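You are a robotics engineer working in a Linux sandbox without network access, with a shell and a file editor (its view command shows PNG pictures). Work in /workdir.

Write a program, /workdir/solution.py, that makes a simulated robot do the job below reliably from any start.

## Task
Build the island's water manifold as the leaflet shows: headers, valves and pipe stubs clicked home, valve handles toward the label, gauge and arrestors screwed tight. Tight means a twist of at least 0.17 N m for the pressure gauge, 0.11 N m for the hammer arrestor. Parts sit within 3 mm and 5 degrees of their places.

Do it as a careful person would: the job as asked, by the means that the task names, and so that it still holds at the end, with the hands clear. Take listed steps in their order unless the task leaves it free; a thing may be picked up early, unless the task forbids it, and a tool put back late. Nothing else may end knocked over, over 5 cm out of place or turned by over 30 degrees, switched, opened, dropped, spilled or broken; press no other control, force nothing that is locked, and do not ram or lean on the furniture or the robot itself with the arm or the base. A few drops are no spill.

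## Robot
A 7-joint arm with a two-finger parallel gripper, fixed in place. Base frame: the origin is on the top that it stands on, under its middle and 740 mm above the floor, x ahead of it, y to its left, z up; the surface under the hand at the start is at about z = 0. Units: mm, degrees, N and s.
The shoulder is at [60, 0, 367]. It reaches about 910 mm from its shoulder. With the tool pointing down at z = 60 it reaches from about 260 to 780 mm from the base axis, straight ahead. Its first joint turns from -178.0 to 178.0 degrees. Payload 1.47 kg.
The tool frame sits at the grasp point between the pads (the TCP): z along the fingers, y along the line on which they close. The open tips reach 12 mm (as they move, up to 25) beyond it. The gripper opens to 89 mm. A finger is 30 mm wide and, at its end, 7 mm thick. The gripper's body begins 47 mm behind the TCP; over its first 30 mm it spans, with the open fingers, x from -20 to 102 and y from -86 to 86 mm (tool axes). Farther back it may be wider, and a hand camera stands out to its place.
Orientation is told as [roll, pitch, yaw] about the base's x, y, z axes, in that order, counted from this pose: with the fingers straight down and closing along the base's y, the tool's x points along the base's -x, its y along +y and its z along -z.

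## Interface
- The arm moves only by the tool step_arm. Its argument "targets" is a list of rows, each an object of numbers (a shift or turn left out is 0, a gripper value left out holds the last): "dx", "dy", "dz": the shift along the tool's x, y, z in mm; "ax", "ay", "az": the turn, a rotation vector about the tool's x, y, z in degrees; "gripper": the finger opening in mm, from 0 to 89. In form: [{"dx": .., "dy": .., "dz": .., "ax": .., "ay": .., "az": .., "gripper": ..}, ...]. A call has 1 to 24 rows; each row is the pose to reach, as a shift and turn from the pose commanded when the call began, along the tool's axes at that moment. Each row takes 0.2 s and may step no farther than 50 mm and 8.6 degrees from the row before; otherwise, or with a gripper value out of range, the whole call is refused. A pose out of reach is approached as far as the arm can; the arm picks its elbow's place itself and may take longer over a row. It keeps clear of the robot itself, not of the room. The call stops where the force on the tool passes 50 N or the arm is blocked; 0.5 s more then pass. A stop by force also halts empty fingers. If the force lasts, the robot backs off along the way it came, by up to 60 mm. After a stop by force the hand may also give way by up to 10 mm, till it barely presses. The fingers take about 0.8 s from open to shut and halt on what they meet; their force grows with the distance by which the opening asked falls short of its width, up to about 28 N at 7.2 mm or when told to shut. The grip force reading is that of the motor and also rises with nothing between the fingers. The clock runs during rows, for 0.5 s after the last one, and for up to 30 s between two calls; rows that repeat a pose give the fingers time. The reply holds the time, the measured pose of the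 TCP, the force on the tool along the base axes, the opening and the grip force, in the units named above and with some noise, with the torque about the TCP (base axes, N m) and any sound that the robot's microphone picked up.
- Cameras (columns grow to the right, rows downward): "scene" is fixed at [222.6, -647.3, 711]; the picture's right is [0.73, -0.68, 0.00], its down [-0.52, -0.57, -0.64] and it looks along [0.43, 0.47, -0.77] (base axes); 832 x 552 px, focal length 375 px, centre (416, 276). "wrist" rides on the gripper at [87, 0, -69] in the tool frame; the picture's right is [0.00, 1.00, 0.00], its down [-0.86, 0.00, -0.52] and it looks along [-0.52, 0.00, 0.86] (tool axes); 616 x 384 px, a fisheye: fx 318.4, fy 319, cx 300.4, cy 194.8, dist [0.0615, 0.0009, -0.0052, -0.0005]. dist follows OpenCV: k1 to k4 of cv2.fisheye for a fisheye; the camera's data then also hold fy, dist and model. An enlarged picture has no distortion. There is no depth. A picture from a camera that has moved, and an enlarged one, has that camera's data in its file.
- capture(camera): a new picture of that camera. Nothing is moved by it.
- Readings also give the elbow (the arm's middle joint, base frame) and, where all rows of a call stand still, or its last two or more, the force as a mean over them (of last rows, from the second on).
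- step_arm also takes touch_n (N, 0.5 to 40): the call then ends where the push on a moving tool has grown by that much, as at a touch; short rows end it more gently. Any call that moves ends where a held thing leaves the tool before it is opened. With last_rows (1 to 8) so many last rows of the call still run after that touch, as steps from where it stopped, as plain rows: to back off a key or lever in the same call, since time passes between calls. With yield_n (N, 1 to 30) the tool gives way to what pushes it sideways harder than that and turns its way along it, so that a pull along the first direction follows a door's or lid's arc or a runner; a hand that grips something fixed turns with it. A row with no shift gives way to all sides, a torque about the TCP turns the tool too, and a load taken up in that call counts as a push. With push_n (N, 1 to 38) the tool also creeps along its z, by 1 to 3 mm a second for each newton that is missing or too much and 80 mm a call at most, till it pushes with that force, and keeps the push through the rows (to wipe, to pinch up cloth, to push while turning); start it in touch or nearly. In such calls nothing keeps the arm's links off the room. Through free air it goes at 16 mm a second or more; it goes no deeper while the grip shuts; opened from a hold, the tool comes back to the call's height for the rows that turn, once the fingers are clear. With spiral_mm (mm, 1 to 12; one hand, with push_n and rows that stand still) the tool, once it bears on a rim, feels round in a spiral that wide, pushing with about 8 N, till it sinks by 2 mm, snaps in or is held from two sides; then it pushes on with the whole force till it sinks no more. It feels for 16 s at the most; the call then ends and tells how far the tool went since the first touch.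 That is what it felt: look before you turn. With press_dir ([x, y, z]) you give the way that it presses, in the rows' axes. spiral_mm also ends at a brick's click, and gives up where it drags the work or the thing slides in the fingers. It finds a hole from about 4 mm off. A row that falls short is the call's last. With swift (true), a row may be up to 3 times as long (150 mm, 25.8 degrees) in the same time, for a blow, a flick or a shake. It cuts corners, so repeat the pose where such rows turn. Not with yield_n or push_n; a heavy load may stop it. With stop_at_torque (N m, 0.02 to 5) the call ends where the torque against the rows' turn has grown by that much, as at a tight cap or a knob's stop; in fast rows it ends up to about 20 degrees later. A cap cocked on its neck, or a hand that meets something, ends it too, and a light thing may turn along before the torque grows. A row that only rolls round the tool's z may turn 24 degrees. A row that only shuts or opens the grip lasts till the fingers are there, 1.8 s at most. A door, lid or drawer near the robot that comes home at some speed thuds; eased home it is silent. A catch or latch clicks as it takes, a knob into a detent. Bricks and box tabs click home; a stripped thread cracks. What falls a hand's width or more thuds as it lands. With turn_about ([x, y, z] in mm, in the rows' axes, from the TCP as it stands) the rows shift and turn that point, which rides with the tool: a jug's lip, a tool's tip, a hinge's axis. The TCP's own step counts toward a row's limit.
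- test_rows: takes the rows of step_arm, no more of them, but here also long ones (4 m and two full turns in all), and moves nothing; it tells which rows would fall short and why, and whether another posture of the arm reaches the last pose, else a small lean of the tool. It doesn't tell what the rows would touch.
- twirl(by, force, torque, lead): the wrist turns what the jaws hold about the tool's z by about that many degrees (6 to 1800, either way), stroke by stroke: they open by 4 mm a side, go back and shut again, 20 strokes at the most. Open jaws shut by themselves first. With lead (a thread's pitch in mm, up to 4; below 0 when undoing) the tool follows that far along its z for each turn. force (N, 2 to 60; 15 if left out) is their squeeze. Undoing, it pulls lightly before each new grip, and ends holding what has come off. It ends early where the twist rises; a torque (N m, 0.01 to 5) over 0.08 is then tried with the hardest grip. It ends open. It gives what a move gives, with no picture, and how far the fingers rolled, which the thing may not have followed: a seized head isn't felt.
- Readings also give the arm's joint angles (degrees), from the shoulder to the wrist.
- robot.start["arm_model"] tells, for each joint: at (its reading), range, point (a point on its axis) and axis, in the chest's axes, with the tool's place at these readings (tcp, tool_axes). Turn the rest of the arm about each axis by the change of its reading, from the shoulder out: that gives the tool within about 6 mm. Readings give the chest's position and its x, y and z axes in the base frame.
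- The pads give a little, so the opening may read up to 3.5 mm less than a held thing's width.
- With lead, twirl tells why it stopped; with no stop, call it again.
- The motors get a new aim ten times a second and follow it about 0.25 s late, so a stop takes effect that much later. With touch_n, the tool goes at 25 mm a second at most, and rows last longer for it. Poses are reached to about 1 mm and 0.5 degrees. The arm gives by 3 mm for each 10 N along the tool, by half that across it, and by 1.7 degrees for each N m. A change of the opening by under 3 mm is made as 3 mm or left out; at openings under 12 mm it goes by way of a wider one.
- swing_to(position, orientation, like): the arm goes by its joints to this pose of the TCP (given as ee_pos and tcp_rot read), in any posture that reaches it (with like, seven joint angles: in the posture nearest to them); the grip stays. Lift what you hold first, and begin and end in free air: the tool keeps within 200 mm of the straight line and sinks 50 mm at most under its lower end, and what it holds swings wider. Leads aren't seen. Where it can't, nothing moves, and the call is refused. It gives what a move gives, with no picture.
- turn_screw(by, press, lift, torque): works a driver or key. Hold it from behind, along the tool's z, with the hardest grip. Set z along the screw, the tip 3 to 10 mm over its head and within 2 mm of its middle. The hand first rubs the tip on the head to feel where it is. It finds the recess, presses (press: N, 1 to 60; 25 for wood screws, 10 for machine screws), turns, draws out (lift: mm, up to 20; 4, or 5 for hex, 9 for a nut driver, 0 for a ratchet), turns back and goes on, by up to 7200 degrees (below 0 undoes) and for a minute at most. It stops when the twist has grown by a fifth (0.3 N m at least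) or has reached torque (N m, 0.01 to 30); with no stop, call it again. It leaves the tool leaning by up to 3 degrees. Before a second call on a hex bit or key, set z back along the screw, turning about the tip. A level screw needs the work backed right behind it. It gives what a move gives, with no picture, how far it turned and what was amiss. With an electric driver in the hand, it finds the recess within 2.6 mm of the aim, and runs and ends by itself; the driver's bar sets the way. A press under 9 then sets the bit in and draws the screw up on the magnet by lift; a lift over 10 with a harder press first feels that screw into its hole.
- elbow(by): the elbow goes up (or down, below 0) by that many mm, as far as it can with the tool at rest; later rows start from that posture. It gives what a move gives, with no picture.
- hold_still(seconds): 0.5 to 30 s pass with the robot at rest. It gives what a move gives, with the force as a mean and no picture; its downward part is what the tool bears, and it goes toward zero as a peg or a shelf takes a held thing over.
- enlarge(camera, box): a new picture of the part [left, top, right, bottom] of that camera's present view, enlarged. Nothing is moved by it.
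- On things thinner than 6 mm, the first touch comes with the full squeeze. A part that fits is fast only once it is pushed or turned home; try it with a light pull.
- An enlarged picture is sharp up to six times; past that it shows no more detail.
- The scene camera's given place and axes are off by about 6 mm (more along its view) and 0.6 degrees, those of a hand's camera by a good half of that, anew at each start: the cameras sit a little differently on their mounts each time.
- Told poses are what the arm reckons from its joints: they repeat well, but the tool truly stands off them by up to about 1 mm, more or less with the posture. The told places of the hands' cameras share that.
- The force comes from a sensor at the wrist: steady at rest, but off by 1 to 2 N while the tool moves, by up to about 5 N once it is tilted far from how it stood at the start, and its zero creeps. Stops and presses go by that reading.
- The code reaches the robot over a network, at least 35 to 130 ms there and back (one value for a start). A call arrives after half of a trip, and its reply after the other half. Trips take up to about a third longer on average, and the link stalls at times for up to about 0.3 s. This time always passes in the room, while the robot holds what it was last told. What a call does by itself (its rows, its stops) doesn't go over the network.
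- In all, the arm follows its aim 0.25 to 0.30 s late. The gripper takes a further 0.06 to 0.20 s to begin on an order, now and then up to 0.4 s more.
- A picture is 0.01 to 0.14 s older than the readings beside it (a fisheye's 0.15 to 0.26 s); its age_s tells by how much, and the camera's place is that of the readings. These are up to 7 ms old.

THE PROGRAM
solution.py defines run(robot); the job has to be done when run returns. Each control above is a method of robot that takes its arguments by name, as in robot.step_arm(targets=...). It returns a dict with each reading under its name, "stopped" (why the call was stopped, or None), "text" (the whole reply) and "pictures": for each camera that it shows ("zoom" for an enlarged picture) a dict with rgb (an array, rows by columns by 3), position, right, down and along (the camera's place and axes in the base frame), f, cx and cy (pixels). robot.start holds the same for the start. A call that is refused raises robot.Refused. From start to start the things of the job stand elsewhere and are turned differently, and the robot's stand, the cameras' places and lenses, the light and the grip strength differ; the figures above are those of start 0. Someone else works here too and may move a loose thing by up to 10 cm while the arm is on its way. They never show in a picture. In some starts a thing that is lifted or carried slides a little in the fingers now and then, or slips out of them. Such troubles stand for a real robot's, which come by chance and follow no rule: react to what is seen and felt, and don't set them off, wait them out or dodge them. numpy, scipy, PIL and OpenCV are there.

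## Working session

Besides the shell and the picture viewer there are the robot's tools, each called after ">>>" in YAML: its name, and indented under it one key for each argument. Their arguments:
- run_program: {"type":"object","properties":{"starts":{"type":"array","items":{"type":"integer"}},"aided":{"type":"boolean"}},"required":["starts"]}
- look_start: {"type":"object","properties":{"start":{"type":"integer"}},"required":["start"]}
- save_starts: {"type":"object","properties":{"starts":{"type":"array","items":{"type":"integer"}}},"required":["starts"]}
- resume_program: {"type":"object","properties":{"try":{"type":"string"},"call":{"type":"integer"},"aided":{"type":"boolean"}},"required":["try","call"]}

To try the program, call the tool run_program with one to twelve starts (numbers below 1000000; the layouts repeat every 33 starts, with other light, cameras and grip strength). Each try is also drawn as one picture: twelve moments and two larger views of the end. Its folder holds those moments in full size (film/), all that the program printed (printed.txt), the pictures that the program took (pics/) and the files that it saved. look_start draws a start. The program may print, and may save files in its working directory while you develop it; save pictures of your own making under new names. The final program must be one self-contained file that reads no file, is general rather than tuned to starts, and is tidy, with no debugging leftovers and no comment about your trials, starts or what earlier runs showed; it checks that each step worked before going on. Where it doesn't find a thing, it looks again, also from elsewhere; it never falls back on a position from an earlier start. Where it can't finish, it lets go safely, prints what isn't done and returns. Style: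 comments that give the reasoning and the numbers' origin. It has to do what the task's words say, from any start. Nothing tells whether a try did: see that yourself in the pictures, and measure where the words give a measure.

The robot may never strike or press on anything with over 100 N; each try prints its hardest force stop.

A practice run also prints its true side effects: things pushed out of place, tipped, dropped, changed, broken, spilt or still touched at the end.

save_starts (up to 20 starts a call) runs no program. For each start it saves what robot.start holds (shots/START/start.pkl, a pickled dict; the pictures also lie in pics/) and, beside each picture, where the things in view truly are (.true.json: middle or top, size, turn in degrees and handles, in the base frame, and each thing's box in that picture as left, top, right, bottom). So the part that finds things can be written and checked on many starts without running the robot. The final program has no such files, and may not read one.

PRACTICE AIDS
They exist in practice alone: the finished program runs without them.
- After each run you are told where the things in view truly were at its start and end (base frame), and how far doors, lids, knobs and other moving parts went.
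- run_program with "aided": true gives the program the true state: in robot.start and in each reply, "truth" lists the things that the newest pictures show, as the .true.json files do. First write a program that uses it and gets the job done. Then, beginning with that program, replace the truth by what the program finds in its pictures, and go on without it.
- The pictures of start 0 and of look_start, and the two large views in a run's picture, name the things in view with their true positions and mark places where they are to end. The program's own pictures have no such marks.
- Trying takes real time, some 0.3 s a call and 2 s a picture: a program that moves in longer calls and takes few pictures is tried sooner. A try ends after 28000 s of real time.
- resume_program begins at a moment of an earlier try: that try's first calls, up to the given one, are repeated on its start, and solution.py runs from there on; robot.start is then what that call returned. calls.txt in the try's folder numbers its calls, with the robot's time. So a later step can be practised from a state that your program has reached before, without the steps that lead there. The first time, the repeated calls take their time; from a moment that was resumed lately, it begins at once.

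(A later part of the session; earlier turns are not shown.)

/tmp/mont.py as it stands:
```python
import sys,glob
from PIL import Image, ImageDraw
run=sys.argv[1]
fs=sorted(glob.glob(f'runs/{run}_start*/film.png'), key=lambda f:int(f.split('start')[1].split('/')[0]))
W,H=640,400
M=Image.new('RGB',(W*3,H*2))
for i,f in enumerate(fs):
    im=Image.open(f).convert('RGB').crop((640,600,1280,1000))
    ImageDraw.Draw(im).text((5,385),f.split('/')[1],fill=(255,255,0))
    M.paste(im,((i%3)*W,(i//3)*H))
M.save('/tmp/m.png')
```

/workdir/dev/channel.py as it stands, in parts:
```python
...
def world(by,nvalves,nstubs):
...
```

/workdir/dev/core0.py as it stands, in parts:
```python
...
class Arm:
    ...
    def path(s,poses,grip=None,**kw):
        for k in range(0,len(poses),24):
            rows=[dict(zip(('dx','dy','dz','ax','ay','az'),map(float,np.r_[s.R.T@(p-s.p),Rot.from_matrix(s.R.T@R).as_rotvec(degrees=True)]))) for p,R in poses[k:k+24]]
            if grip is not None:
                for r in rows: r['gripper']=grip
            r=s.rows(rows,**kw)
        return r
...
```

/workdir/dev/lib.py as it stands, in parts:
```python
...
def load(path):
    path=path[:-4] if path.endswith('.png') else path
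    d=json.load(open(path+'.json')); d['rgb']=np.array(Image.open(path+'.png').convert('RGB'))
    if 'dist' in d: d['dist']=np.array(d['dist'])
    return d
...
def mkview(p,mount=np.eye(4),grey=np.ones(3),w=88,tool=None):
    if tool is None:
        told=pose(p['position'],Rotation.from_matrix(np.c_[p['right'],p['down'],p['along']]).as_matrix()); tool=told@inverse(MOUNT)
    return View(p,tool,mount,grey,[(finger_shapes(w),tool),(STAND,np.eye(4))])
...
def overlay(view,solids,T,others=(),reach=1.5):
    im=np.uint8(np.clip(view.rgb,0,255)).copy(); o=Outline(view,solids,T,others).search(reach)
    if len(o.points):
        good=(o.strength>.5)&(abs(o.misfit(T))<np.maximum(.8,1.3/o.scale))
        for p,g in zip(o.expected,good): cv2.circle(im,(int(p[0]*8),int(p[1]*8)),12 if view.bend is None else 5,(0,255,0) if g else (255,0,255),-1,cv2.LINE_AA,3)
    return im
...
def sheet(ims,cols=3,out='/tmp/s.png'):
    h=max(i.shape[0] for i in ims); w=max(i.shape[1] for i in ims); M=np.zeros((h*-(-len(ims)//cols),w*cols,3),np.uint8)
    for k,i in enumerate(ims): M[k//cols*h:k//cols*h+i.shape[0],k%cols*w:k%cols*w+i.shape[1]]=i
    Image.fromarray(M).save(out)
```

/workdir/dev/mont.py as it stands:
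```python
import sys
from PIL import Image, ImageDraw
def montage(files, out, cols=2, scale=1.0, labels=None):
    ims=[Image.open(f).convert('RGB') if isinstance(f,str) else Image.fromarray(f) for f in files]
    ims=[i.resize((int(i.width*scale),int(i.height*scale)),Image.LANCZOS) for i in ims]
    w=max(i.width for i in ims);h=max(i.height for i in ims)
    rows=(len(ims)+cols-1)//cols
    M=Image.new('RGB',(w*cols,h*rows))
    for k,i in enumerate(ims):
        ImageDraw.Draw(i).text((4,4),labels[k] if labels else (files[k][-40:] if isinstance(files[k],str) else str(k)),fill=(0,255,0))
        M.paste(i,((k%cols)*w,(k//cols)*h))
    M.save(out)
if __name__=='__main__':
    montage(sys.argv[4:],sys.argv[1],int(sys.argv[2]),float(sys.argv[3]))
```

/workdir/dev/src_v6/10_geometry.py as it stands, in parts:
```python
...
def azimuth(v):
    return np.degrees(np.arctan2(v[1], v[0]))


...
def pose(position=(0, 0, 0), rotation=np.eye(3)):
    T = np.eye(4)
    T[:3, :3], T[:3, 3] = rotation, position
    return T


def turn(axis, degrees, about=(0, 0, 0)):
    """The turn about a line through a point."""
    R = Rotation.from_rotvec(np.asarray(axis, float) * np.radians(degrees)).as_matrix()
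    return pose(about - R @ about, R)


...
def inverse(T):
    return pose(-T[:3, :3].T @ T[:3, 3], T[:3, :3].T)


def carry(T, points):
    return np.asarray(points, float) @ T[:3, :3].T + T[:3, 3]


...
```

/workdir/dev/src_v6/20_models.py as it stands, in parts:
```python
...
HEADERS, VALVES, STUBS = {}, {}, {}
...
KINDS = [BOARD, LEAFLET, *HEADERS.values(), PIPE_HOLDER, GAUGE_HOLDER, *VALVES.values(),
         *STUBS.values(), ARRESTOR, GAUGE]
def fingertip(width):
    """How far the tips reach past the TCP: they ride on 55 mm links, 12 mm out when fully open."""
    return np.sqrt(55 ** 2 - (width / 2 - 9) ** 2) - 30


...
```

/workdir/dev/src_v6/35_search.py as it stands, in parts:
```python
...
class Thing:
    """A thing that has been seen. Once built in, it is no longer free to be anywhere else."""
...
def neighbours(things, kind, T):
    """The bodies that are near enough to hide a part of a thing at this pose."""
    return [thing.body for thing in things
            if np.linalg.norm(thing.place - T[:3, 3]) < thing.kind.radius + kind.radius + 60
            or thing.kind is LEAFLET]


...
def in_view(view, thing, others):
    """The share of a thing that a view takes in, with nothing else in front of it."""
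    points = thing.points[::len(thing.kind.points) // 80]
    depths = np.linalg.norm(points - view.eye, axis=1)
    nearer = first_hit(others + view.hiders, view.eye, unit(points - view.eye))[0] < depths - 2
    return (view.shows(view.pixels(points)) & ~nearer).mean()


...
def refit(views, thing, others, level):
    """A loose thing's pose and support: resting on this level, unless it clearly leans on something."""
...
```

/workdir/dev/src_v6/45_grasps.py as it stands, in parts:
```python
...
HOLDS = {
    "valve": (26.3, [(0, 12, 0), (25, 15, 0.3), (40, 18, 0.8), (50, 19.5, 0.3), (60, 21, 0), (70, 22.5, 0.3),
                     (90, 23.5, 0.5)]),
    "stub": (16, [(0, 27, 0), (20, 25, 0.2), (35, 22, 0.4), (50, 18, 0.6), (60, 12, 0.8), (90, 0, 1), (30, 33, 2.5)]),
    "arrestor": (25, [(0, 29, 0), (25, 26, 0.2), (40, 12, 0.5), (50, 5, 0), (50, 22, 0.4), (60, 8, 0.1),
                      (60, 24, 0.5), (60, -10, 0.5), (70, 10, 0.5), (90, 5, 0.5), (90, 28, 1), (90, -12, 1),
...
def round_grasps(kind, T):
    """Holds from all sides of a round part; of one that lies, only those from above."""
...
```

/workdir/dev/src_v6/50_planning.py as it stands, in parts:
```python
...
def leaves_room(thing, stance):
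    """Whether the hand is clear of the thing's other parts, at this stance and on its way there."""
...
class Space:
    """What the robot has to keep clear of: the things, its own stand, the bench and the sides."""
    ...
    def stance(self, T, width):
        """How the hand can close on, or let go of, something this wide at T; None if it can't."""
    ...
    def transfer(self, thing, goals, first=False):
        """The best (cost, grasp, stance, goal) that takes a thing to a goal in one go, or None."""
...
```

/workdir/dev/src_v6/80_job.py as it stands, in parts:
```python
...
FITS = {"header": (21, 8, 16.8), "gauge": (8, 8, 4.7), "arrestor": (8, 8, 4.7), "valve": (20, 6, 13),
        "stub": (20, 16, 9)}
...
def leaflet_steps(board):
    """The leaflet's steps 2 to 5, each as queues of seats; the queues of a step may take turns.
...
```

```bash
cd /workdir && cat > /tmp/flat.py <<'E'
import sys,time
from channel import *
import channel
by=float(sys.argv[1]); ns=int(sys.argv[2])
board,things=world(by,5,ns); kind=STUBS['blue']
def best(th,slant,heights):
    sp=Space(things); res=None
    for h in heights:
        channel.HOLDS['stub']=(16,[(slant,h,0)])
        for g in round_grasps(kind,th.pose):
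            if g.width!=16: continue
            st=sp.stance(th.pose@g.pose,16)
            if st and leaves_room(th,st) and (not res or g.cost+st.cost<res[1]): res=(h,g.cost+st.cost)
        if res: break
    return '   -    ' if not res else f'h{res[0]:2d} c{res[1]:.1f}'
for y,yaw in ((5,0),(12,0),(12,8)):
  print('y',y,'yaw',yaw)
  for x in (112,104,96,88,80,72):
    th=Thing(kind,board.pose@pose((x,y,0))@turn(Z,90+yaw)@kind.rests[1])
    print(' x',x,' | '.join(f's{s}: '+best(th,s,(21,27,33)) for s in (30,20,12,5)),flush=True)
E
(dev/py /tmp/flat.py -160 1 > /tmp/f1.txt & dev/py /tmp/flat.py -260 1 > /tmp/f2.txt & dev/py /tmp/flat.py -110 4 > /tmp/f3.txt & wait); cat /tmp/f1.txt /tmp/f2.txt /tmp/f3.txt; nproc
```

```text
y 5 yaw 0
 x 112 s30: h21 c1.8 | s20: h21 c2.6 | s12:    -     | s5:    -    
 x 104 s30: h21 c3.1 | s20: h21 c2.2 | s12:    -     | s5:    -    
 x 96 s30: h27 c2.6 | s20: h27 c3.2 | s12:    -     | s5:    -    
 x 88 s30: h33 c3.8 | s20: h33 c3.1 | s12:    -     | s5:    -    
 x 80 s30:    -     | s20:    -     | s12:    -     | s5:    -    
 x 72 s30:    -     | s20:    -     | s12:    -     | s5:    -    
y 12 yaw 0
 x 112 s30: h21 c3.3 | s20: h21 c3.7 | s12:    -     | s5:    -    
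 x 104 s30: h27 c4.4 | s20: h27 c3.4 | s12:    -     | s5:    -    
 x 96 s30: h33 c5.0 | s20: h33 c3.7 | s12:    -     | s5:    -    
 x 88 s30:    -     | s20:    -     | s12:    -     | s5:    -    
 x 80 s30:    -     | s20:    -     | s12:    -     | s5:    -    
 x 72 s30:    -     | s20:    -     | s12:    -     | s5:    -    
y 12 yaw 8
 x 112 s30: h21 c3.7 | s20: h21 c3.5 | s12:    -     | s5:    -    
 x 104 s30: h21 c4.2 | s20: h21 c4.5 | s12:    -     | s5:    -    
 x 96 s30: h27 c5.4 | s20: h27 c4.6 | s12:    -     | s5:    -    
 x 88 s30: h33 c6.8 | s20: h33 c6.3 | s12:    -     | s5:    -    
 x 80 s30:    -     | s20:    -     | s12:    -     | s5:    -    
 x 72 s30:    -     | s20:    -     | s12:    -     | s5:    -    
y 5 yaw 0
 x 112 s30: h21 c1.9 | s20:    -     | s12:    -     | s5:    -    
 x 104 s30: h21 c3.0 | s20:    -     | s12:    -     | s5:    -    
 x 96 s30: h27 c2.6 | s20:    -     | s12:    -     | s5:    -    
 x 88 s30: h33 c3.7 | s20:    -     | s12:    -     | s5:    -    
 x 80 s30:    -     | s20:    -     | s12:    -     | s5:    -    
 x 72 s30:    -     | s20:    -     | s12:    -     | s5:    -    
y 12 yaw 0
 x 112 s30: h21 c3.4 | s20:    -     | s12:    -     | s5:    -    
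 x 104 s30: h27 c4.4 | s20:    -     | s12:    -     | s5:    -    
 x 96 s30: h33 c5.0 | s20:    -     | s12:    -     | s5:    -    
 x 88 s30:    -     | s20:    -     | s12:    -     | s5:    -    
 x 80 s30:    -     | s20:    -     | s12:    -     | s5:    -    
 x 72 s30:    -     | s20:    -     | s12:    -     | s5:    -    
y 12 yaw 8
 x 112 s30: h21 c5.4 | s20:    -     | s12:    -     | s5:    -    
 x 104 s30: h21 c4.6 | s20:    -     | s12:    -     | s5:    -    
 x 96 s30: h27 c5.6 | s20:    -     | s12:    -     | s5:    -    
 x 88 s30: h33 c7.0 | s20:    -     | s12:    -     | s5:    -    
 x 80 s30:    -     | s20:    -     | s12:    -     | s5:    -    
 x 72 s30:    -     | s20:    -     | s12:    -     | s5:    -    
y 5 yaw 0
 x 112 s30: h21 c1.8 | s20: h21 c2.6 | s12:    -     | s5:    -    
 x 104 s30: h21 c3.1 | s20: h21 c2.2 | s12:    -     | s5:    -    
 x 96 s30: h27 c2.6 | s20: h27 c3.2 | s12:    -     | s5:    -    
 x 88 s30: h33 c3.8 | s20: h33 c3.1 | s12:    -     | s5:    -    
 x 80 s30:    -     | s20:    -     | s12:    -     | s5:    -    
 x 72 s30:    -     | s20:    -     | s12:    -     | s5:    -    
y 12 yaw 0
 x 112 s30: h21 c3.4 | s20: h21 c3.8 | s12:    -     | s5:    -    
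 x 104 s30: h27 c4.5 | s20: h27 c3.4 | s12:    -     | s5:    -    
 x 96 s30: h33 c5.1 | s20: h33 c3.7 | s12:    -     | s5:    -    
 x 88 s30:    -     | s20:    -     | s12:    -     | s5:    -    
 x 80 s30:    -     | s20:    -     | s12:    -     | s5:    -    
 x 72 s30:    -     | s20:    -     | s12:    -     | s5:    -    
y 12 yaw 8
 x 112 s30: h21 c3.7 | s20: h21 c3.5 | s12:    -     | s5:    -    
 x 104 s30: h21 c4.2 | s20: h21 c4.4 | s12:    -     | s5:    -    
 x 96 s30: h27 c5.4 | s20: h27 c4.5 | s12:    -     | s5:    -    
 x 88 s30: h33 c6.8 | s20: h33 c6.3 | s12:    -     | s5:    -    
 x 80 s30:    -     | s20:    -     | s12:    -     | s5:    -    
 x 72 s30:    -     | s20:    -     | s12:    -     | s5:    -    
2
```

```bash
cd /workdir && cat dev/replay.py; echo -----; cat dev/replay7.py; echo -----; cat dev/lib.py; echo ----; cat dev/strip.py; sed -n '/^def resting_freedoms/,/^def collar_fits/p;/^class Thing/,/^def refit_built/p' src/35_search.py
```

```text
from lib import *
import strip
def survey_of(run):
    P=[(t,f) for t,f in strip.pics('/workdir/runs/'+run)]
    S=[load(f) for t,f in P if 'wrist' in f and t<100][:6]
    grey=bench_grey([p['rgb'] for p in S])
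    V=[mkview(p,grey=grey) for p in S]
    things=locate(V[:1],BOARD,[],1) or locate(V,BOARD,[],1)
    b=things[0]; level=frame((*b.place[:2],BOARD_TOP),Z,b.pose[:3,0])
    b.pose,mount,met=calibrate(V,level,[],(3.5,.35),(10,10,.3,3)); b.built=True
    for v in V: v.strike_out(things)
    for k in KINDS[1:]: things+=locate(V,k,things,k.count)
    close=[mkview(load(f),mount,grey) for t,f in P if t<100 and 'zoom' in f and json.load(open(f[:-4]+'.json'))['position'][2]<400][:4]
    b.pose,mount,met=calibrate(V+close,b.pose,[t.body for t in things[1:]],(3.5,.35),(10,10,.3,3))
    return P,things,mount,grey
if __name__=='__main__':
    P,things,mount,grey=survey_of(sys.argv[1])
    pickle.dump((P,[(KINDS.index(t.kind),t.pose) for t in things],mount,grey),open('/tmp/sv_%s.pkl'%sys.argv[1],'wb'))
    for t in things: print(t.kind,t.place,t.pose[:3,2])
-----
from replay import *
import lib
run=sys.argv[1]; L=[]
def note(*a,**k):
    if a[0] is GAUGE: L.append((a[-1],a[2].round(),a[3][2].round(1)))
lib.note=note
P,things,mount,grey=survey_of(run)
s=int(run.split('start')[1]); T=[t['centre'] for t in truth(s) if t['name']=='pressure gauge']
g=[t for t in things if t.kind is GAUGE]; L.sort(key=lambda e:-e[0])
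print(run,len(things),'err',[(t.place-T[0]).round() for t in g] if T else g and g[0].place,[(float(m),float(z)) for m,p,z in L[:3]])
-----
import sys,glob,json,pickle,os
sys.path.insert(0,'/workdir/dev')
import numpy as np
from PIL import Image
from mont import montage
np.set_printoptions(precision=2,suppress=True,linewidth=170)
for _f in sorted(glob.glob('/workdir/src/*.py')):
    exec(compile(open(_f).read(),_f,'exec'))
def load(path):
    path=path[:-4] if path.endswith('.png') else path
    d=json.load(open(path+'.json')); d['rgb']=np.array(Image.open(path+'.png').convert('RGB'))
    if 'dist' in d: d['dist']=np.array(d['dist'])
    return d
def fixpose(f): return pose(f[:3],Rotation.from_rotvec(f[3:6],degrees=True).as_matrix())
def draw(view,things,im=None,scale=1,reach=1.5,colour=None):
    if im is None: im=cv2.resize(np.uint8(np.clip(view.rgb,0,255)),None,fx=scale,fy=scale,interpolation=cv2.INTER_CUBIC)
    for solids,T in things:
        o=Outline(view,solids,T).search(reach)
        if not len(o.points): continue
        good=(o.strength>.5)&(abs(o.misfit(T))<np.maximum(.8,1.3/o.scale))
        for p,g in zip((o.expected+.5)*scale-.5,good): cv2.circle(im,(int(p[0]*8),int(p[1]*8)),8 if view.bend is None else 4,colour or ((0,255,0) if g else (255,0,255)),-1,cv2.LINE_AA,3)
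    return im
def ortho(s,O,U,V,ur,vr,sc,grid=10):
    u=np.arange(ur[0],ur[1],1/sc);v=np.arange(vr[1],vr[0],-1/sc)
    P=np.array(O)+u[None,:,None]*np.array(U)+v[:,None,None]*np.array(V)
    m=s.pixels(P).astype(np.float32); im=np.uint8(np.clip(cv2.remap(s.rgb,m[...,0],m[...,1],cv2.INTER_CUBIC),0,255))
    if grid:
        o=im.copy()
        for g in np.arange(np.ceil(ur[0]/grid)*grid,ur[1],grid): x=int(round((g-ur[0])*sc)); cv2.line(o,(x,0),(x,len(v)),(0,255,0),1)
        for g in np.arange(np.ceil(vr[0]/grid)*grid,vr[1],grid): y=int(round((vr[1]-g)*sc)); cv2.line(o,(0,y),(len(u),y),(0,255,0),1)
        im=cv2.addWeighted(im,.7,o,.3,0); k=max(1,int(np.ceil(35/(grid*sc))))*grid
        for g in np.arange(np.ceil(ur[0]/k)*k,ur[1],k): cv2.putText(im,f'{g:.0f}',(int((g-ur[0])*sc)+1,len(v)-3),0,.4,(255,255,0))
        for g in np.arange(np.ceil(vr[0]/k)*k,vr[1],k): cv2.putText(im,f'{g:.0f}',(1,int((vr[1]-g)*sc)-1),0,.4,(255,255,0))
    return im
def shapefit(views,build,par,place,pp,doubts=None,reaches=(4,3,2,1.5,1.5),mountfree=False,log=True):
    """fit shape parameters (dict) and pose parameters (array; place(pp)->T, may set view poses)"""
    from scipy.optimize import least_squares
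    keys=list(par); x0=np.r_[[par[k] for k in keys],pp]; x=x0.copy(); n=len(keys)
    for r in reaches:
        S=build(dict(zip(keys,x[:n]))); T=place(x[n:])
        os_=[Outline(v,S,T).search(r) for v in views]
        C=np.vstack([s.corners for s in S]); D=[]
        for i in range(n):
            y=x[:n].copy(); y[i]+=.01; D.append((np.vstack([s.corners for s in build(dict(zip(keys,y)))])-C)/.01)
        D=np.array(D); own=np.concatenate([[i]*len(s.corners) for i,s in enumerate(S)]); col=np.array([S[i].colour for i in own])
        M=[]
        for o in os_:
            m=np.zeros((n,len(o.points),3))
            for j,p in enumerate(o.points):
                best=(9,)
                for i,s in enumerate(S):
                    if s.colour!=o.palette[j] or abs((s.planes[:,:3]@p+s.planes[:,3]).max())>.05: continue
                    idx=np.where(own==i)[0]; d=C[idx]-p; L=np.linalg.norm(d,axis=1)+1e-9; c=(d/L[:,None])@(d/L[:,None]).T
                    a,b=np.unravel_index(c.argmin(),c.shape)
                    if c[a,b]<best[0]: best=(c[a,b],idx[a],idx[b],L[b]/(L[a]+L[b]))
                if len(best)>1: m[:,j]=D[:,best[1]]*best[3]+D[:,best[2]]*(1-best[3])
            M.append(m)
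        base=[o.points.copy() for o in os_]; xb=x.copy()
        def res(y):
            T=place(y[n:]); out=[]
            for o,b,m in zip(os_,base,M):
                o.points=b+np.tensordot(y[:n]-xb[:n],m,1); out.append(o.misfit(T)*np.sqrt(o.weights*o.strength*np.minimum(1,o.scale/2)))
            return np.concatenate(out+[(y-x0)*.03])
        s=least_squares(res,x,loss='cauchy',f_scale=r/6); x=s.x
    print({k:round(float(v),2) for k,v in zip(keys,x[:n])},x[n:],'support',round(support(os_,place(x[n:])),2),'med',np.median(abs(s.fun[s.fun!=0])).round(3))
    return build(dict(zip(keys,x[:n]))),place(x[n:]),x[n:]
def truth(s):
    out={}
    for c in ('scene','wrist'):
        d=json.load(open(f'/workdir/shots/{s%33}/pics/000_{c}.true.json'))
        for t in d['things']: out[(t['name'],tuple(t['centre']))]=t
    return list(out.values())
def survey_pics(run): return [load(f) for f in sorted(glob.glob(f'/workdir/runs/{run}/pics/*_wrist.png'))[1:7]]
MOUNT=pose([87,0,-69],np.c_[[0,1,0],[-.856,0,-.517],[-.517,0,.856]])
def mkview(p,mount=np.eye(4),grey=np.ones(3),w=88,tool=None):
    if tool is None:
        told=pose(p['position'],Rotation.from_matrix(np.c_[p['right'],p['down'],p['along']]).as_matrix()); tool=told@inverse(MOUNT)
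    return View(p,tool,mount,grey,[(finger_shapes(w),tool),(STAND,np.eye(4))])
COL={'blue':(60,110,255),'red':(230,40,40),'copper':(200,110,60),'brass':(220,190,60),'wood':(190,160,110),'white':(240,240,240),'black':(20,20,20),'plain':(150,150,150)}
def topdown(things,extra=(),x=(-150,850),y=(-900,800),sc=0.45,title=''):
    im=np.full((int((x[1]-x[0])*sc),int((y[1]-y[0])*sc),3),100,np.uint8)
    S=[(s.colour,carry(T,s.corners)) for solids,T in [t.body for t in things]+[(STAND[:3],np.eye(4))]+list(extra) for s in solids]
    for c,P in sorted(S,key=lambda e:e[1][:,2].max()):
        h=cv2.convexHull(np.int32(np.c_[(y[1]-P[:,1]),(x[1]-P[:,0])]*sc*16)); cv2.fillConvexPoly(im,h,COL[c],cv2.LINE_AA,4)
    cv2.putText(im,title,(5,15),0,.5,(255,255,0)); return im
def rested(t):
    if t.kind is not BOARD:
        R=max(t.kind.rests,key=lambda R:R[2,:3]@t.pose[2,:3]); a=np.argmin(abs(R[2,:3])); t.pose=pose([*t.place[:2],0])@turn(Z,azimuth(t.pose[:3,a])-azimuth(R[:3,a]))@R
    return t
def layout(r): return [rested(Thing(KINDS[i],T)) for i,T in pickle.load(open(f'/tmp/k{r}.pkl','rb'))]
def records(run):
    out=[]; f=open(f'/workdir/runs/{run}/fits.pkl','rb')
    while True:
        try: out.append(pickle.load(f))
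        except EOFError: return out
@functools.cache
def _index(run): return [(p[:-5],json.load(open(p))) for p in sorted(glob.glob(f'/workdir/runs/{run}/pics/*.json')) if 'true' not in p]
def views_of(run,r):
    V=[]
    for pos,along,f,chk,carrier,(cam,tool,w,q) in r['views']:
        C=[e[0] for e in _index(run) if np.linalg.norm(np.array(e[1]['position'])-pos)<.15 and abs(e[1]['f']-f)<.2 and np.abs(np.array(e[1]['along'])-along).max()<2e-4]
        for p in C:
            d=load(p)
            if int(d['rgb'][::16,::16].sum())==chk: break
        if cam=='wrist': H=[(finger_shapes(w)+HAND_BODY[:1],tool),(STAND,np.eye(4))]
        else:
            _,fa,wr=forward(q)[:,0]; H=[(finger_shapes(w)+HAND_BODY,tool),(FOREARM_SHAPE,fa),(WRIST_SHAPE,wr),(STAND,np.eye(4))]
        V.append(View(d,carrier,*r['cams'][cam],H)); V[-1].name=os.path.basename(p)
        if cam=='scene' and r['tag']=='hold' and r.get('drift') is not None: V[-1].pose=shifted(V[-1].pose,r['drift'])
    return V
TN={'header':'header','valve':'valve','stub':'stub','arrestor':'arrestor','gauge':'gauge'}
def true_of(r):
    k=KINDS[r['kind']]; C=[t for t in r['truth'] or [] if k.name in t['name']]
    return min(C,key=lambda t:np.linalg.norm(t['centre']-r['T'][:3,3])) if C else None
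def box_middle(k,T): return carry(T,(k.corners.min(0)+k.corners.max(0))/2)
def others_of(r): return [(KINDS[i].solids,T) for i,T in r['others']]
def overlay(view,solids,T,others=(),reach=1.5):
    im=np.uint8(np.clip(view.rgb,0,255)).copy(); o=Outline(view,solids,T,others).search(reach)
    if len(o.points):
        good=(o.strength>.5)&(abs(o.misfit(T))<np.maximum(.8,1.3/o.scale))
        for p,g in zip(o.expected,good): cv2.circle(im,(int(p[0]*8),int(p[1]*8)),12 if view.bend is None else 5,(0,255,0) if g else (255,0,255),-1,cv2.LINE_AA,3)
    return im
def states(run): return sorted((float(os.path.basename(f)[6:-4]),f) for f in glob.glob(f'/workdir/runs/{run}/state_*.pkl'))
def state(run,t):
    d=pickle.load(open([f for a,f in states(run) if a<=t][-1],'rb')); things=[]
    for i,T,b,c in d['things']: things.append(Thing(KINDS[i],T,b)); things[-1].clicked=c
    return things
def looks(run):
    out=[]; f=open(f'/workdir/runs/{run}/looks.pkl','rb')
    while True:
        try: out.append(pickle.load(f))
        except EOFError: return out
def look_view(r): return View(dict(r['picture'],rgb=cv2.imdecode(r['png'],1)),r['tool'],r['mount'],r['grey'],[(finger_shapes(round(r['width']))+HAND_BODY[:1],r['tool']),(STAND,np.eye(4))])
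def unpack(ts): return [Thing(KINDS[i],T,b,f) for i,T,b,f in ts]
def sheet(ims,cols=3,out='/tmp/s.png'):
    h=max(i.shape[0] for i in ims); w=max(i.shape[1] for i in ims); M=np.zeros((h*-(-len(ims)//cols),w*cols,3),np.uint8)
    for k,i in enumerate(ims): M[k//cols*h:k//cols*h+i.shape[0],k%cols*w:k%cols*w+i.shape[1]]=i
    Image.fromarray(M).save(out)
----
import sys,glob,os
from PIL import Image, ImageDraw
num=lambda f:int(os.path.basename(f).split('_')[0])
def pics(d):
    calls=[l.split() for l in open(d+'/calls.txt')]
    fs=sorted((f for f in glob.glob(d+'/pics/*.png') if num(f)),key=num)
    ts=[float(c[1]) for c in calls if c[3] in('capture','enlarge')]
    return list(zip(ts,fs))
def sheet(items,out,cols=6,W=266,H=200):
    M=Image.new('RGB',(cols*W,H*-(-len(items)//cols)))
    for k,(lab,f) in enumerate(items):
        if f is None: continue
        im=Image.open(f).convert('RGB')
        if 'wrist' in f: im=im.crop((60,10,540,374))
        im.thumbnail((W,H)); ImageDraw.Draw(im).text((3,3),lab,fill=(255,255,0)); M.paste(im,((k%cols)*W,(k//cols)*H))
    M.save(out)
if __name__=='__main__':
    d,a,b=sys.argv[1],float(sys.argv[2]),float(sys.argv[3])
    sheet([(f'{t:.0f}',f) for t,f in pics(d) if a<=t<=b][:42],'/tmp/s.png')
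def resting_freedoms(kind, T, slack=1.0):
    """A thing slides and turns on its surface; slack lets it go farther, lean or lie higher."""
    middle = T[:3, 3]
    lean = slack * 60 / kind.radius
    freedoms = [(X, None, 5 * slack), (Y, None, 5 * slack), (Z, None, slack * 40 / kind.radius),
                (Z, middle, 10), (X, middle, lean), (Y, middle, lean)]
    return freedoms + ([(T[:3, 2], middle, 8 * slack)] if kind.name == "valve" else [])


def propped_fits(views, kind, T, level, others):
    """(pose, support) pairs for a small part that lies about as at T, but with one side up on something.

    On the board's edge, 18 mm high, the parts slope by 10 to 40 degrees; a fit follows some 6 of them.
    """
    def propped(T, tolerance):
        """Whether it stands on the level, and touches something else higher up without cutting into it."""
        points = carry(T, kind.points)
        raised = points[points[:, 2] > level + 1.5 * tolerance]
        gap = min([solid.outside(carry(inverse(at), raised)).min() for solids, at in others for solid in solids],
                  default=np.inf)
        return max(abs(gap), abs(points[:, 2].min() - level)) < tolerance

    sides = range(0, 360, 60) if abs(T[2, 2]) > 0.5 else azimuth(T[:3, 2]) + np.array([90, 270])
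    sight = views[0].eye - T[:3, 3]  # raised along this line, it keeps its place in the picture
    for side, slope in itertools.product(sides, (12, 24, 36)):
        start = turn(heading(side), slope, T[:3, 3]) @ T
        start = shifted(start, sight / sight[2] * (level - carry(start, kind.corners)[:, 2].min()))
        if propped(start, 9):
            fitted, met = fit(views, kind.solids, start, resting_freedoms(kind, start, 3), 7, others)
            if propped(fitted, 3.5):
                yield fitted, met


def stray_patches(views, colour, known):
    """The places of patches of this colour that belong to no known thing, each from where two lines of sight cross."""
    explained = [([solid for solid in thing.kind.solids if solid.colour == colour], thing.pose) for thing in known]
    sights, crossings, places = [], [], []
    for view in views:
        stray = np.uint8((colour_share(colour, view.smooth) > 0.5) & ~view.covered(explained))
        stray = cv2.morphologyEx(stray, cv2.MORPH_OPEN, np.ones((4, 4)))
        _, _, stats, middles = cv2.connectedComponentsWithStats(stray)
        sizes = np.linalg.norm(view.on_level(middles, 0) - view.eye, axis=1) / view.focal[0]  # of a pixel
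        areas = stats[:, cv2.CC_STAT_AREA] * sizes ** 2
        # A collar shows 600 square mm from above, and up to three times that from aslant and close by.
        sights += [(view.eye, ray) for ray in view.rays(middles[(areas > 200) & (areas < 3000)])]
    for (eye, ray), (other_eye, other_ray) in itertools.combinations(sights, 2):
        spread = np.linalg.norm(np.cross(ray, other_ray))
        depths = np.linalg.lstsq(np.column_stack([ray, -other_ray]), other_eye - eye, rcond=None)[0]
        here, there = eye + ray * depths[0], other_eye + other_ray * depths[1]
        # A patch's middle is good to some 5 mm, which at 8 degrees between the lines is 35 mm of depth.
        if spread > 0.14 and np.linalg.norm(here - there) < 12 and -20 < here[2] < 150:
            crossings.append(((np.linalg.norm(here - there) + 5) / spread, (here + there) / 2))
    for _, place in sorted(crossings, key=lambda entry: entry[0]):
        if all(np.linalg.norm(place - old) > 40 for old in places):
            places.append(place)
    return places


def collar_fits(views, kind, known):
class Thing:
    """A thing that has been seen. Once built in, it is no longer free to be anywhere else."""

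    def __init__(self, kind, T, built=False, fallen=False):
        self.kind, self.pose, self.built = kind, T, built
        self.fallen = fallen  # it may then rest in any way
        self.clicked, self.presses = False, 0
        self.mishaps = 0  # each one changes the next choice of grasp and of view

    @property
    def body(self):
        return self.kind.solids, self.pose

    @property
    def place(self):
        return self.pose[:3, 3]

    @property
    def points(self):
        return carry(self.pose, self.kind.points)

    @property
    def raised(self):
        """Whether its middle is higher than it would be, turned about like this, on the bare bench."""
        return self.place[2] > at_rest(self.kind, self.pose, 0)[2, 3] + 5

    def gap(self, points):
        """How far each point lies outside the thing."""
        own = carry(inverse(self.pose), points)
        return np.min([solid.outside(own) for solid in self.kind.solids], axis=0)


def neighbours(things, kind, T):
    """The bodies that are near enough to hide a part of a thing at this pose."""
    return [thing.body for thing in things
            if np.linalg.norm(thing.place - T[:3, 3]) < thing.kind.radius + kind.radius + 60
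            or thing.kind is LEAFLET]


def overlap(one, other):
    """Whether a piece of one lies in the other. Stubs do stand in their holder."""
    cores = carry(one.pose, [solid.middle for solid in one.kind.solids])
    return other.gap(cores).min() < 1 and (one.kind.name, other.kind) != ("stub", PIPE_HOLDER)


def alike(kind, A, B):
    """Whether two poses show the same thing lying the same way."""
    here, there = (carry(T, [solid.middle for solid in kind.solids]) for T in (A, B))
    apart = np.linalg.norm(here[:, None] - there, axis=2).min(1).max()
    rises = np.abs([A[2, 2], B[2, 2]]) if kind.two_ended else [A[2, 2], B[2, 2]]
    return apart < max(10, kind.radius / 8) and np.ptp(rises) < 0.3


def best_views(views, kind, T, count):
    def worth(view):
        return likeness([view], kind, T)[1] ** 2 * view.focal[0] / np.linalg.norm(T[:3, 3] - view.eye)
    return sorted(views, key=worth, reverse=True)[:count]


def possible(kind, T, known):
    """Whether a thing can lie there: on the bench; a stub at its holder's height just where that stands."""
    def within(other_kind, half_sizes):
        return [(np.abs(carry(inverse(thing.pose), T[:3, 3])[:2]) < half_sizes).all()
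                for thing in known if thing.kind is other_kind]

    raised = any(abs(T[2, 3] - level - kind.rests[0][2, 3]) < 4 for level in (0, BOARD_TOP))
    fits_holder = kind.name != "stub" or all(inside == raised for inside in within(PIPE_HOLDER, (125, 25)))
    return fits_holder and all(within(BOARD, BENCH))


def brass_on_dial(views, T):
    """Whether brass shows where a gauge at this pose has its dial: its back, stem and all, can pass for that."""
    dial = carry(T, [Z * 25.5 + heading(side) * radius for side in range(0, 360, 20) for radius in (4, 9, 14, 19)])
    pixels = [(view, view.pixels(dial)) for view in views if (view.eye - dial[0]) @ T[:3, 2] > 0]
    shares = [colour_share("brass", view.colours(at)) * view.shows(at) for view, at in pixels]
    note("  brass on dial", T[:3, 3], [round(s.mean(), 2) for s in shares], to="fits.txt")  #DBG
    return bool(shares) and np.mean(shares) > 0.05


def locate(views, kind, known, wanted, least=LIKELY, phantoms=()):
    """Finds up to so many more things of this kind. The views have the known ones struck out.

    Phantoms are things that a close look has not borne out; a find like them counts for less.
    """
    boards = [thing for thing in known if thing.kind is BOARD]
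    fallen = any(phantom.kind is kind for phantom in phantoms)
    checked = []

    def swept(rests):
        if kind is LEAFLET:
            yield from sweep_leaflet(views, boards[0].pose)
            return
        for view in views:
            on_board = view.covered([board.body for board in boards])
            for rest in rests:
                yield from sweep(view, kind, rest, 0, view.unexplained & ~on_board)
                yield from sweep(view, kind, rest, BOARD_TOP, view.unexplained & on_board)

    def enter(T, met):
        like, seen = likeness(views, kind, T)
        doubt = 0.12 * sum(phantom.kind is kind and alike(kind, T, phantom.pose) for phantom in phantoms)
        doubt -= 0.2 * (kind is LEAFLET)  # its print takes this much from its likeness
        if kind is GAUGE:
            # A piece of it is just light beside dark, as any edge is; so three quarters have to show.
            doubt += (met + like) * ramp(seen, 0.75, 0) + brass_on_dial(best_views(views, kind, T, 2), T)
        checked.append((met + like - doubt, Thing(kind, T, fallen=fallen)))
        note(kind, "candidate", T[:3, 3], T[:3, 2], round(met, 2), round(like, 2), round(checked[-1][0], 2))  #DBG

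    def check(rests):
        candidates = [entry for entry in swept(rests) if possible(kind, entry[1], known)]
        candidates.sort(key=lambda entry: -entry[0] - likeness(views, kind, entry[1])[0])
        tried = []
        for _, T in candidates:
            if any(overlap(Thing(kind, T), thing) for thing in known) or any(alike(kind, T, old) for old in tried):
                continue
            enter(*fit(best_views(views, kind, T, 3), kind.solids, T, resting_freedoms(kind, T),
                       max(6, kind.radius / 12), neighbours(known, kind, T)))
            tried.append(T)
            if len(tried) >= (wanted + 2 if len(best(SURE)) == wanted else 3 * wanted + 6):
                break

    def best(least):
        chosen = []
        for merit, thing in sorted(checked, key=lambda entry: -entry[0]):
            if merit > least and not any(overlap(thing, other) for other in chosen):
                chosen.append(thing)
        return chosen[:wanted]

    check(range(kind.usual))
    if (fallen or len(best(LIKELY)) < wanted) and len(kind.rests) > kind.usual:
        check(range(kind.usual, len(kind.rests)))
    if fallen and kind.name in HOLDS and len(best(SURE)) < wanted:
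        for _, thing in sorted(checked, key=lambda entry: -entry[0])[:wanted + 5]:
            T, level = thing.pose, BOARD_TOP * over_board(boards[0].pose, thing.place)
            for entry in propped_fits(best_views(views, kind, T, 3), kind, T, level, neighbours(known, kind, T)):
                enter(*entry)
    if kind.name == "header" and (fallen or not best(LIKELY)):
        # Where it lies over known things its colours are struck out, so the support stands in for the likeness.
        checked += [(2 * met, Thing(kind, T, fallen=True)) for T, met in collar_fits(views, kind, known)]
        note("  merits", sorted((round(m, 2) for m, _ in checked), reverse=True)[:8])  #DBG
    found = best(least)
    for view in views:
        view.strike_out(found)
    return found


def in_view(view, thing, others):
    """The share of a thing that a view takes in, with nothing else in front of it."""
    points = thing.points[::len(thing.kind.points) // 80]
    depths = np.linalg.norm(points - view.eye, axis=1)
    nearer = first_hit(others + view.hiders, view.eye, unit(points - view.eye))[0] < depths - 2
    return (view.shows(view.pixels(points)) & ~nearer).mean()


def at_rest(kind, T, level):
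    """The pose nearest to T in which the thing rests on a surface at this height."""
    def unlike(rest):
        tipped = abs(rest[2, 2] - T[2, 2]) if kind.round else angle_between(rest[2, :3], T[2, :3]) / 57
        return tipped + abs(level + rest[2, 3] - T[2, 3]) / 100

    rest = min(kind.rests + [rest @ END_OVER_END for rest in kind.rests if kind.two_ended], key=unlike)
    lengthwise = 2 if abs(rest[2, 2]) < 0.9 else 0
    yaw = azimuth(T[:3, lengthwise]) - azimuth(rest[:3, lengthwise])
    return pose((*T[:2, 3], level)) @ turn(Z, yaw) @ rest


def rim_length(views, solids, T, others, lenient=False):
    """How much of the outline the views show. Unlike the share, it doesn't favour a pose that hides much."""
    return sum(Outline(view, solids, T, others, lenient).search(1.5).matched(T) for view in views)


def seek_handle(views, kind, T, freedoms, others):
    """A valve's pose, with the handle sought by itself: it is small beside the body, and may point anywhere."""
    body, handle = kind.solids[:3], kind.solids[3:]
    T = fit(views, body, T, freedoms, 6, others + [(handle, T)])[0]
    spins = range(0, 360, 5 if abs(T[2, 2]) > 0.9 else 180)
    poses = [T @ turn(Z, spin) if abs(T[2, 2]) > 0.9 else turn(Z, spin, T[:3, 3]) @ T for spin in spins]
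    lengths = [rim_length(views, handle, turned, others + [(body, T)], True) for turned in poses]
    # Where the handle is hidden, chance decides; so it takes a clear gain to overrule what was thought.
    return poses[np.argmax(lengths) if max(lengths) > 1.1 * lengths[0] + 8 else 0]


def refit(views, thing, others, level):
    """A loose thing's pose and support: resting on this level, unless it clearly leans on something."""
    kind, start = thing.kind, thing.pose
    if kind.name == "valve":
        start = seek_handle(views, kind, start, resting_freedoms(kind, start, 0.5), others)
    T = at_rest(kind, start, level)
    flat, flat_met = fit(views, kind.solids, T, resting_freedoms(kind, T, 0.5), 7, others)
    # A header that leans by 10 degrees still shows two thirds of a flat one's outline.
    enough, margin = (0.78, 0.08) if thing.fallen and kind.name == "header" else (0.62, 0.15)
    if flat_met > enough and abs(T[2, 3] - thing.place[2]) < 3:
        return flat, flat_met
    starts, freedoms = [start], resting_freedoms(kind, start, 4)
    if kind.name == "header":
        # One that leans is rolled about its tube and stands on an edge. A fit follows that by some 6 degrees.
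        rolled = [start @ turn(X, roll) for roll in range(-48, 49, 12)]
        starts += [shifted(T, Z * (level - carry(T, kind.corners)[:, 2].min())) for T in rolled]
        freedoms.append((start[:3, 0], start[:3, 3], 6))
    fits = [fit(views, kind.solids, start, freedoms, 7, others) for start in starts]
    if thing.fallen and kind.name in HOLDS:
        fits += propped_fits(views, kind, T, level, others)
    tipped, met = max(fits, key=lambda entry: entry[1])
    # One that has fallen may hang over the board's edge.
    above_bench = carry(tipped, kind.corners)[:, 2].min() > (-4 if thing.fallen else level - 2)
    return (tipped, met) if above_bench and met > flat_met + margin else (flat, flat_met)


def refit_built(views, kind, T, others):
```

```bash
cd /workdir && time dev/py dev/replay.py 083_start953212 | head -3 && cat > /tmp/r.py <<'E'
from lib import *
import lib
lib.note=lambda *a,**k:None
P,ts,mount,grey=pickle.load(open('/tmp/sv_083_start953212.pkl','rb'))
things=[Thing(KINDS[i],T) for i,T in ts if KINDS[i].name not in FITS]; board=things[0]; board.built=True
steps=leaflet_steps(board); seats=[s for qs in steps for q in qs for s in q]
for s in seats[:11]:
    s.part=Thing(s.kind,s.pose,True); things.append(s.part)
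kind=STUBS['blue']; B=inverse(board.pose)
print('true end',carry(B,np.array([372.,6,26])))
th=Thing(kind,board.pose@pose((104,10,0))@turn(Z,90)@kind.rests[1],fallen=True)
ims=[]
def rep(T): R=B@T; return f'{R[:3,3]} yaw {(azimuth(R[:3,2])+90)%180-90:.1f} slope {np.degrees(np.arcsin(R[2,2])):.1f}'
for t,f in P:
    if 1700<t<1900:
        v=mkview(load(f),mount,grey,w=24 if abs(t-1734)<2 else 88); others=neighbours(things,kind,th.pose)
        sh=in_view(v,th,others)
        if sh<.3: print(t,'hidden',sh); continue
        T,met=refit([v],th,others,18); print(t,os.path.basename(f),round(sh,2),round(met,2),rep(T),'eye',carry(B,v.eye).round())
        if met>.5:
            th.pose=T
            sp=Space(things); pl=sp.transfer(th,seats[11].goals)
            print('    plan',pl and (round(pl[0],1),pl[2].opening,carry(inverse(th.pose),carry(pl[2].tool,Z*fingertip(16))).round(1),carry(B,carry(pl[2].tool,Z*fingertip(16))).round(1)))
        if abs(t-1734)<2:
            tool=v.carrier; print('tool',carry(B,carry(tool,Z*fingertip(16))),(B@tool)[:3,:3])
            ims.append(overlay(v,kind.solids,T,others))
        if abs(t-1776)<.6 or abs(t-1717)<.6: ims.append(overlay(v,kind.solids,T,others))
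sheet(ims)
E
time dev/py /tmp/r.py
```

```text
board [295.2  67.   17.3] [0. 0. 1.]
leaflet [460.1 225.3  -0.2] [0. 0. 1.]
blue header [143.  289.4  21.1] [0. 0. 1.]
true end [97.4 11.1  8.7]
1702.2 1119_wrist.png 1.0 1.0 [102.3   8.1   8.6] yaw 4.9 slope -0.0 eye [ 57. -36. 364.]
    plan (np.float64(7.1), 22, array([-1.8, 10.3, 33. ]), array([135.3,   9.1,  18.9]))
1717.0 1128_wrist.png 1.0 0.9 [101.6   8.9   8.6] yaw 5.1 slope 0.3 eye [232.  18. 190.]
    plan (np.float64(7.1), 22, array([  1.8, -10.2,  33. ]), array([134.6,  10.1,  18.9]))
1718.3 1130_wrist.png 1.0 0.97 [101.    8.9   8.6] yaw 5.0 slope 0.3 eye [232.  18. 190.]
    plan (np.float64(7.1), 22, array([-1.8, 10.2, 33. ]), array([134. ,  10. ,  18.9]))
1734.4 1135_zoom.png 1.0 0.96 [101.6   9.    8.5] yaw 5.3 slope 0.1 eye [176. -10. 210.]
    plan (np.float64(7.1), 22, array([-1.8, 10.3, 33. ]), array([134.6,  10.2,  18.9]))
tool [135.6  -0.8  87.7] [[-0.5 -0.1 -0.9]
 [-0.2  1.   0. ]
 [ 0.8  0.2 -0.5]]
1755.4 hidden 0.0
1758.4 1151_zoom.png 0.89 0.9 [97.5 12.7  8.7] yaw 8.7 slope -0.0 eye [  73. -111.  356.]
    plan (np.float64(7.7), 22, array([-1.8, 10.3, 33. ]), array([130.4,  15.9,  18.9]))
1762.7 1155_zoom.png 0.4 0.85 [98.  12.4  8.6] yaw 7.8 slope 0.0 eye [165. -31. 265.]
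    plan (np.float64(7.1), 22, array([  1.8, -10.3,  33. ]), array([130.9,  15.1,  18.9]))
1770.6 1159_wrist.png 1.0 1.0 [97.5 12.9  8.6] yaw 8.2 slope 0.0 eye [109.  14. 364.]
    plan (np.float64(7.6), 22, array([-1.8, 10.3, 33. ]), array([130.4,  15.8,  18.9]))
1775.8 1163_wrist.png 1.0 0.97 [97.  12.8  8.6] yaw 8.4 slope 0.2 eye [228.  23. 189.]
    plan (np.float64(7.7), 22, array([-1.8, 10.2, 33. ]), array([129.9,  15.8,  18.9]))
1777.3 1165_wrist.png 1.0 0.92 [96.8 12.8  8.6] yaw 8.4 slope 0.2 eye [228.  23. 189.]
    plan (np.float64(7.8), 22, array([-1.8, 10.2, 33. ]), array([129.7,  15.8,  18.9]))
1793.9 1170_wrist.png 1.0 0.92 [96.9 12.9  8.6] yaw 8.4 slope 0.2 eye [228.  23. 190.]
    plan (np.float64(7.8), 22, array([-1.8, 10.2, 33. ]), array([129.8,  15.9,  18.9]))
1795.3 1172_wrist.png 1.0 0.91 [96.9 12.9  8.6] yaw 8.4 slope 0.2 eye [228.  23. 190.]
    plan (np.float64(7.8), 22, array([-1.8, 10.2, 33. ]), array([129.8,  15.9,  18.9]))
1812.3 1176_wrist.png 1.0 0.94 [96.8 12.9  8.6] yaw 8.4 slope 0.2 eye [227.  23. 190.]
    plan (np.float64(7.9), 22, array([-1.8, 10.2, 33. ]), array([129.6,  16. ,  18.9]))
1814.5 1179_wrist.png 1.0 0.96 [96.8 12.9  8.6] yaw 8.4 slope 0.2 eye [227.  23. 190.]
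    plan (np.float64(8.0), 22, array([-1.8, 10.2, 33. ]), array([129.6,  16. ,  18.9]))
1831.1 1183_wrist.png 1.0 0.96 [96.9 12.9  8.6] yaw 8.4 slope 0.2 eye [227.  23. 190.]
    plan (np.float64(7.9), 22, array([-1.8, 10.2, 33. ]), array([129.8,  16. ,  18.9]))
1832.4 1185_wrist.png 1.0 0.97 [96.9 12.9  8.6] yaw 8.4 slope 0.2 eye [227.  23. 190.]
    plan (np.float64(7.9), 22, array([-1.8, 10.2, 33. ]), array([129.8,  16. ,  18.9]))
1849.5 1189_wrist.png 1.0 0.91 [96.7 13.   8.6] yaw 8.4 slope 0.2 eye [227.  23. 190.]
    plan (np.float64(7.9), 22, array([-1.8, 10.2, 33. ]), array([129.6,  16. ,  18.9]))
1851.8 1192_wrist.png 1.0 0.9 [96.8 13.   8.6] yaw 8.4 slope 0.2 eye [227.  23. 190.]
    plan (np.float64(8.0), 22, array([-1.8, 10.2, 33. ]), array([129.7,  16. ,  18.9]))
1871.3 1196_wrist.png 1.0 0.93 [96.8 12.9  8.6] yaw 8.3 slope 0.2 eye [227.  23. 189.]
    plan (np.float64(7.9), 22, array([-1.8, 10.2, 33. ]), array([129.6,  15.9,  18.9]))
1872.7 1198_wrist.png 1.0 0.95 [96.8 12.9  8.6] yaw 8.3 slope 0.2 eye [227.  23. 189.]
    plan (np.float64(7.9), 22, array([-1.8, 10.2, 33. ]), array([129.6,  15.9,  18.9]))
real	0m53.983s
user	0m51.166s
sys	0m3.700s

real	0m14.036s
user	0m14.203s
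sys	0m0.088s
```

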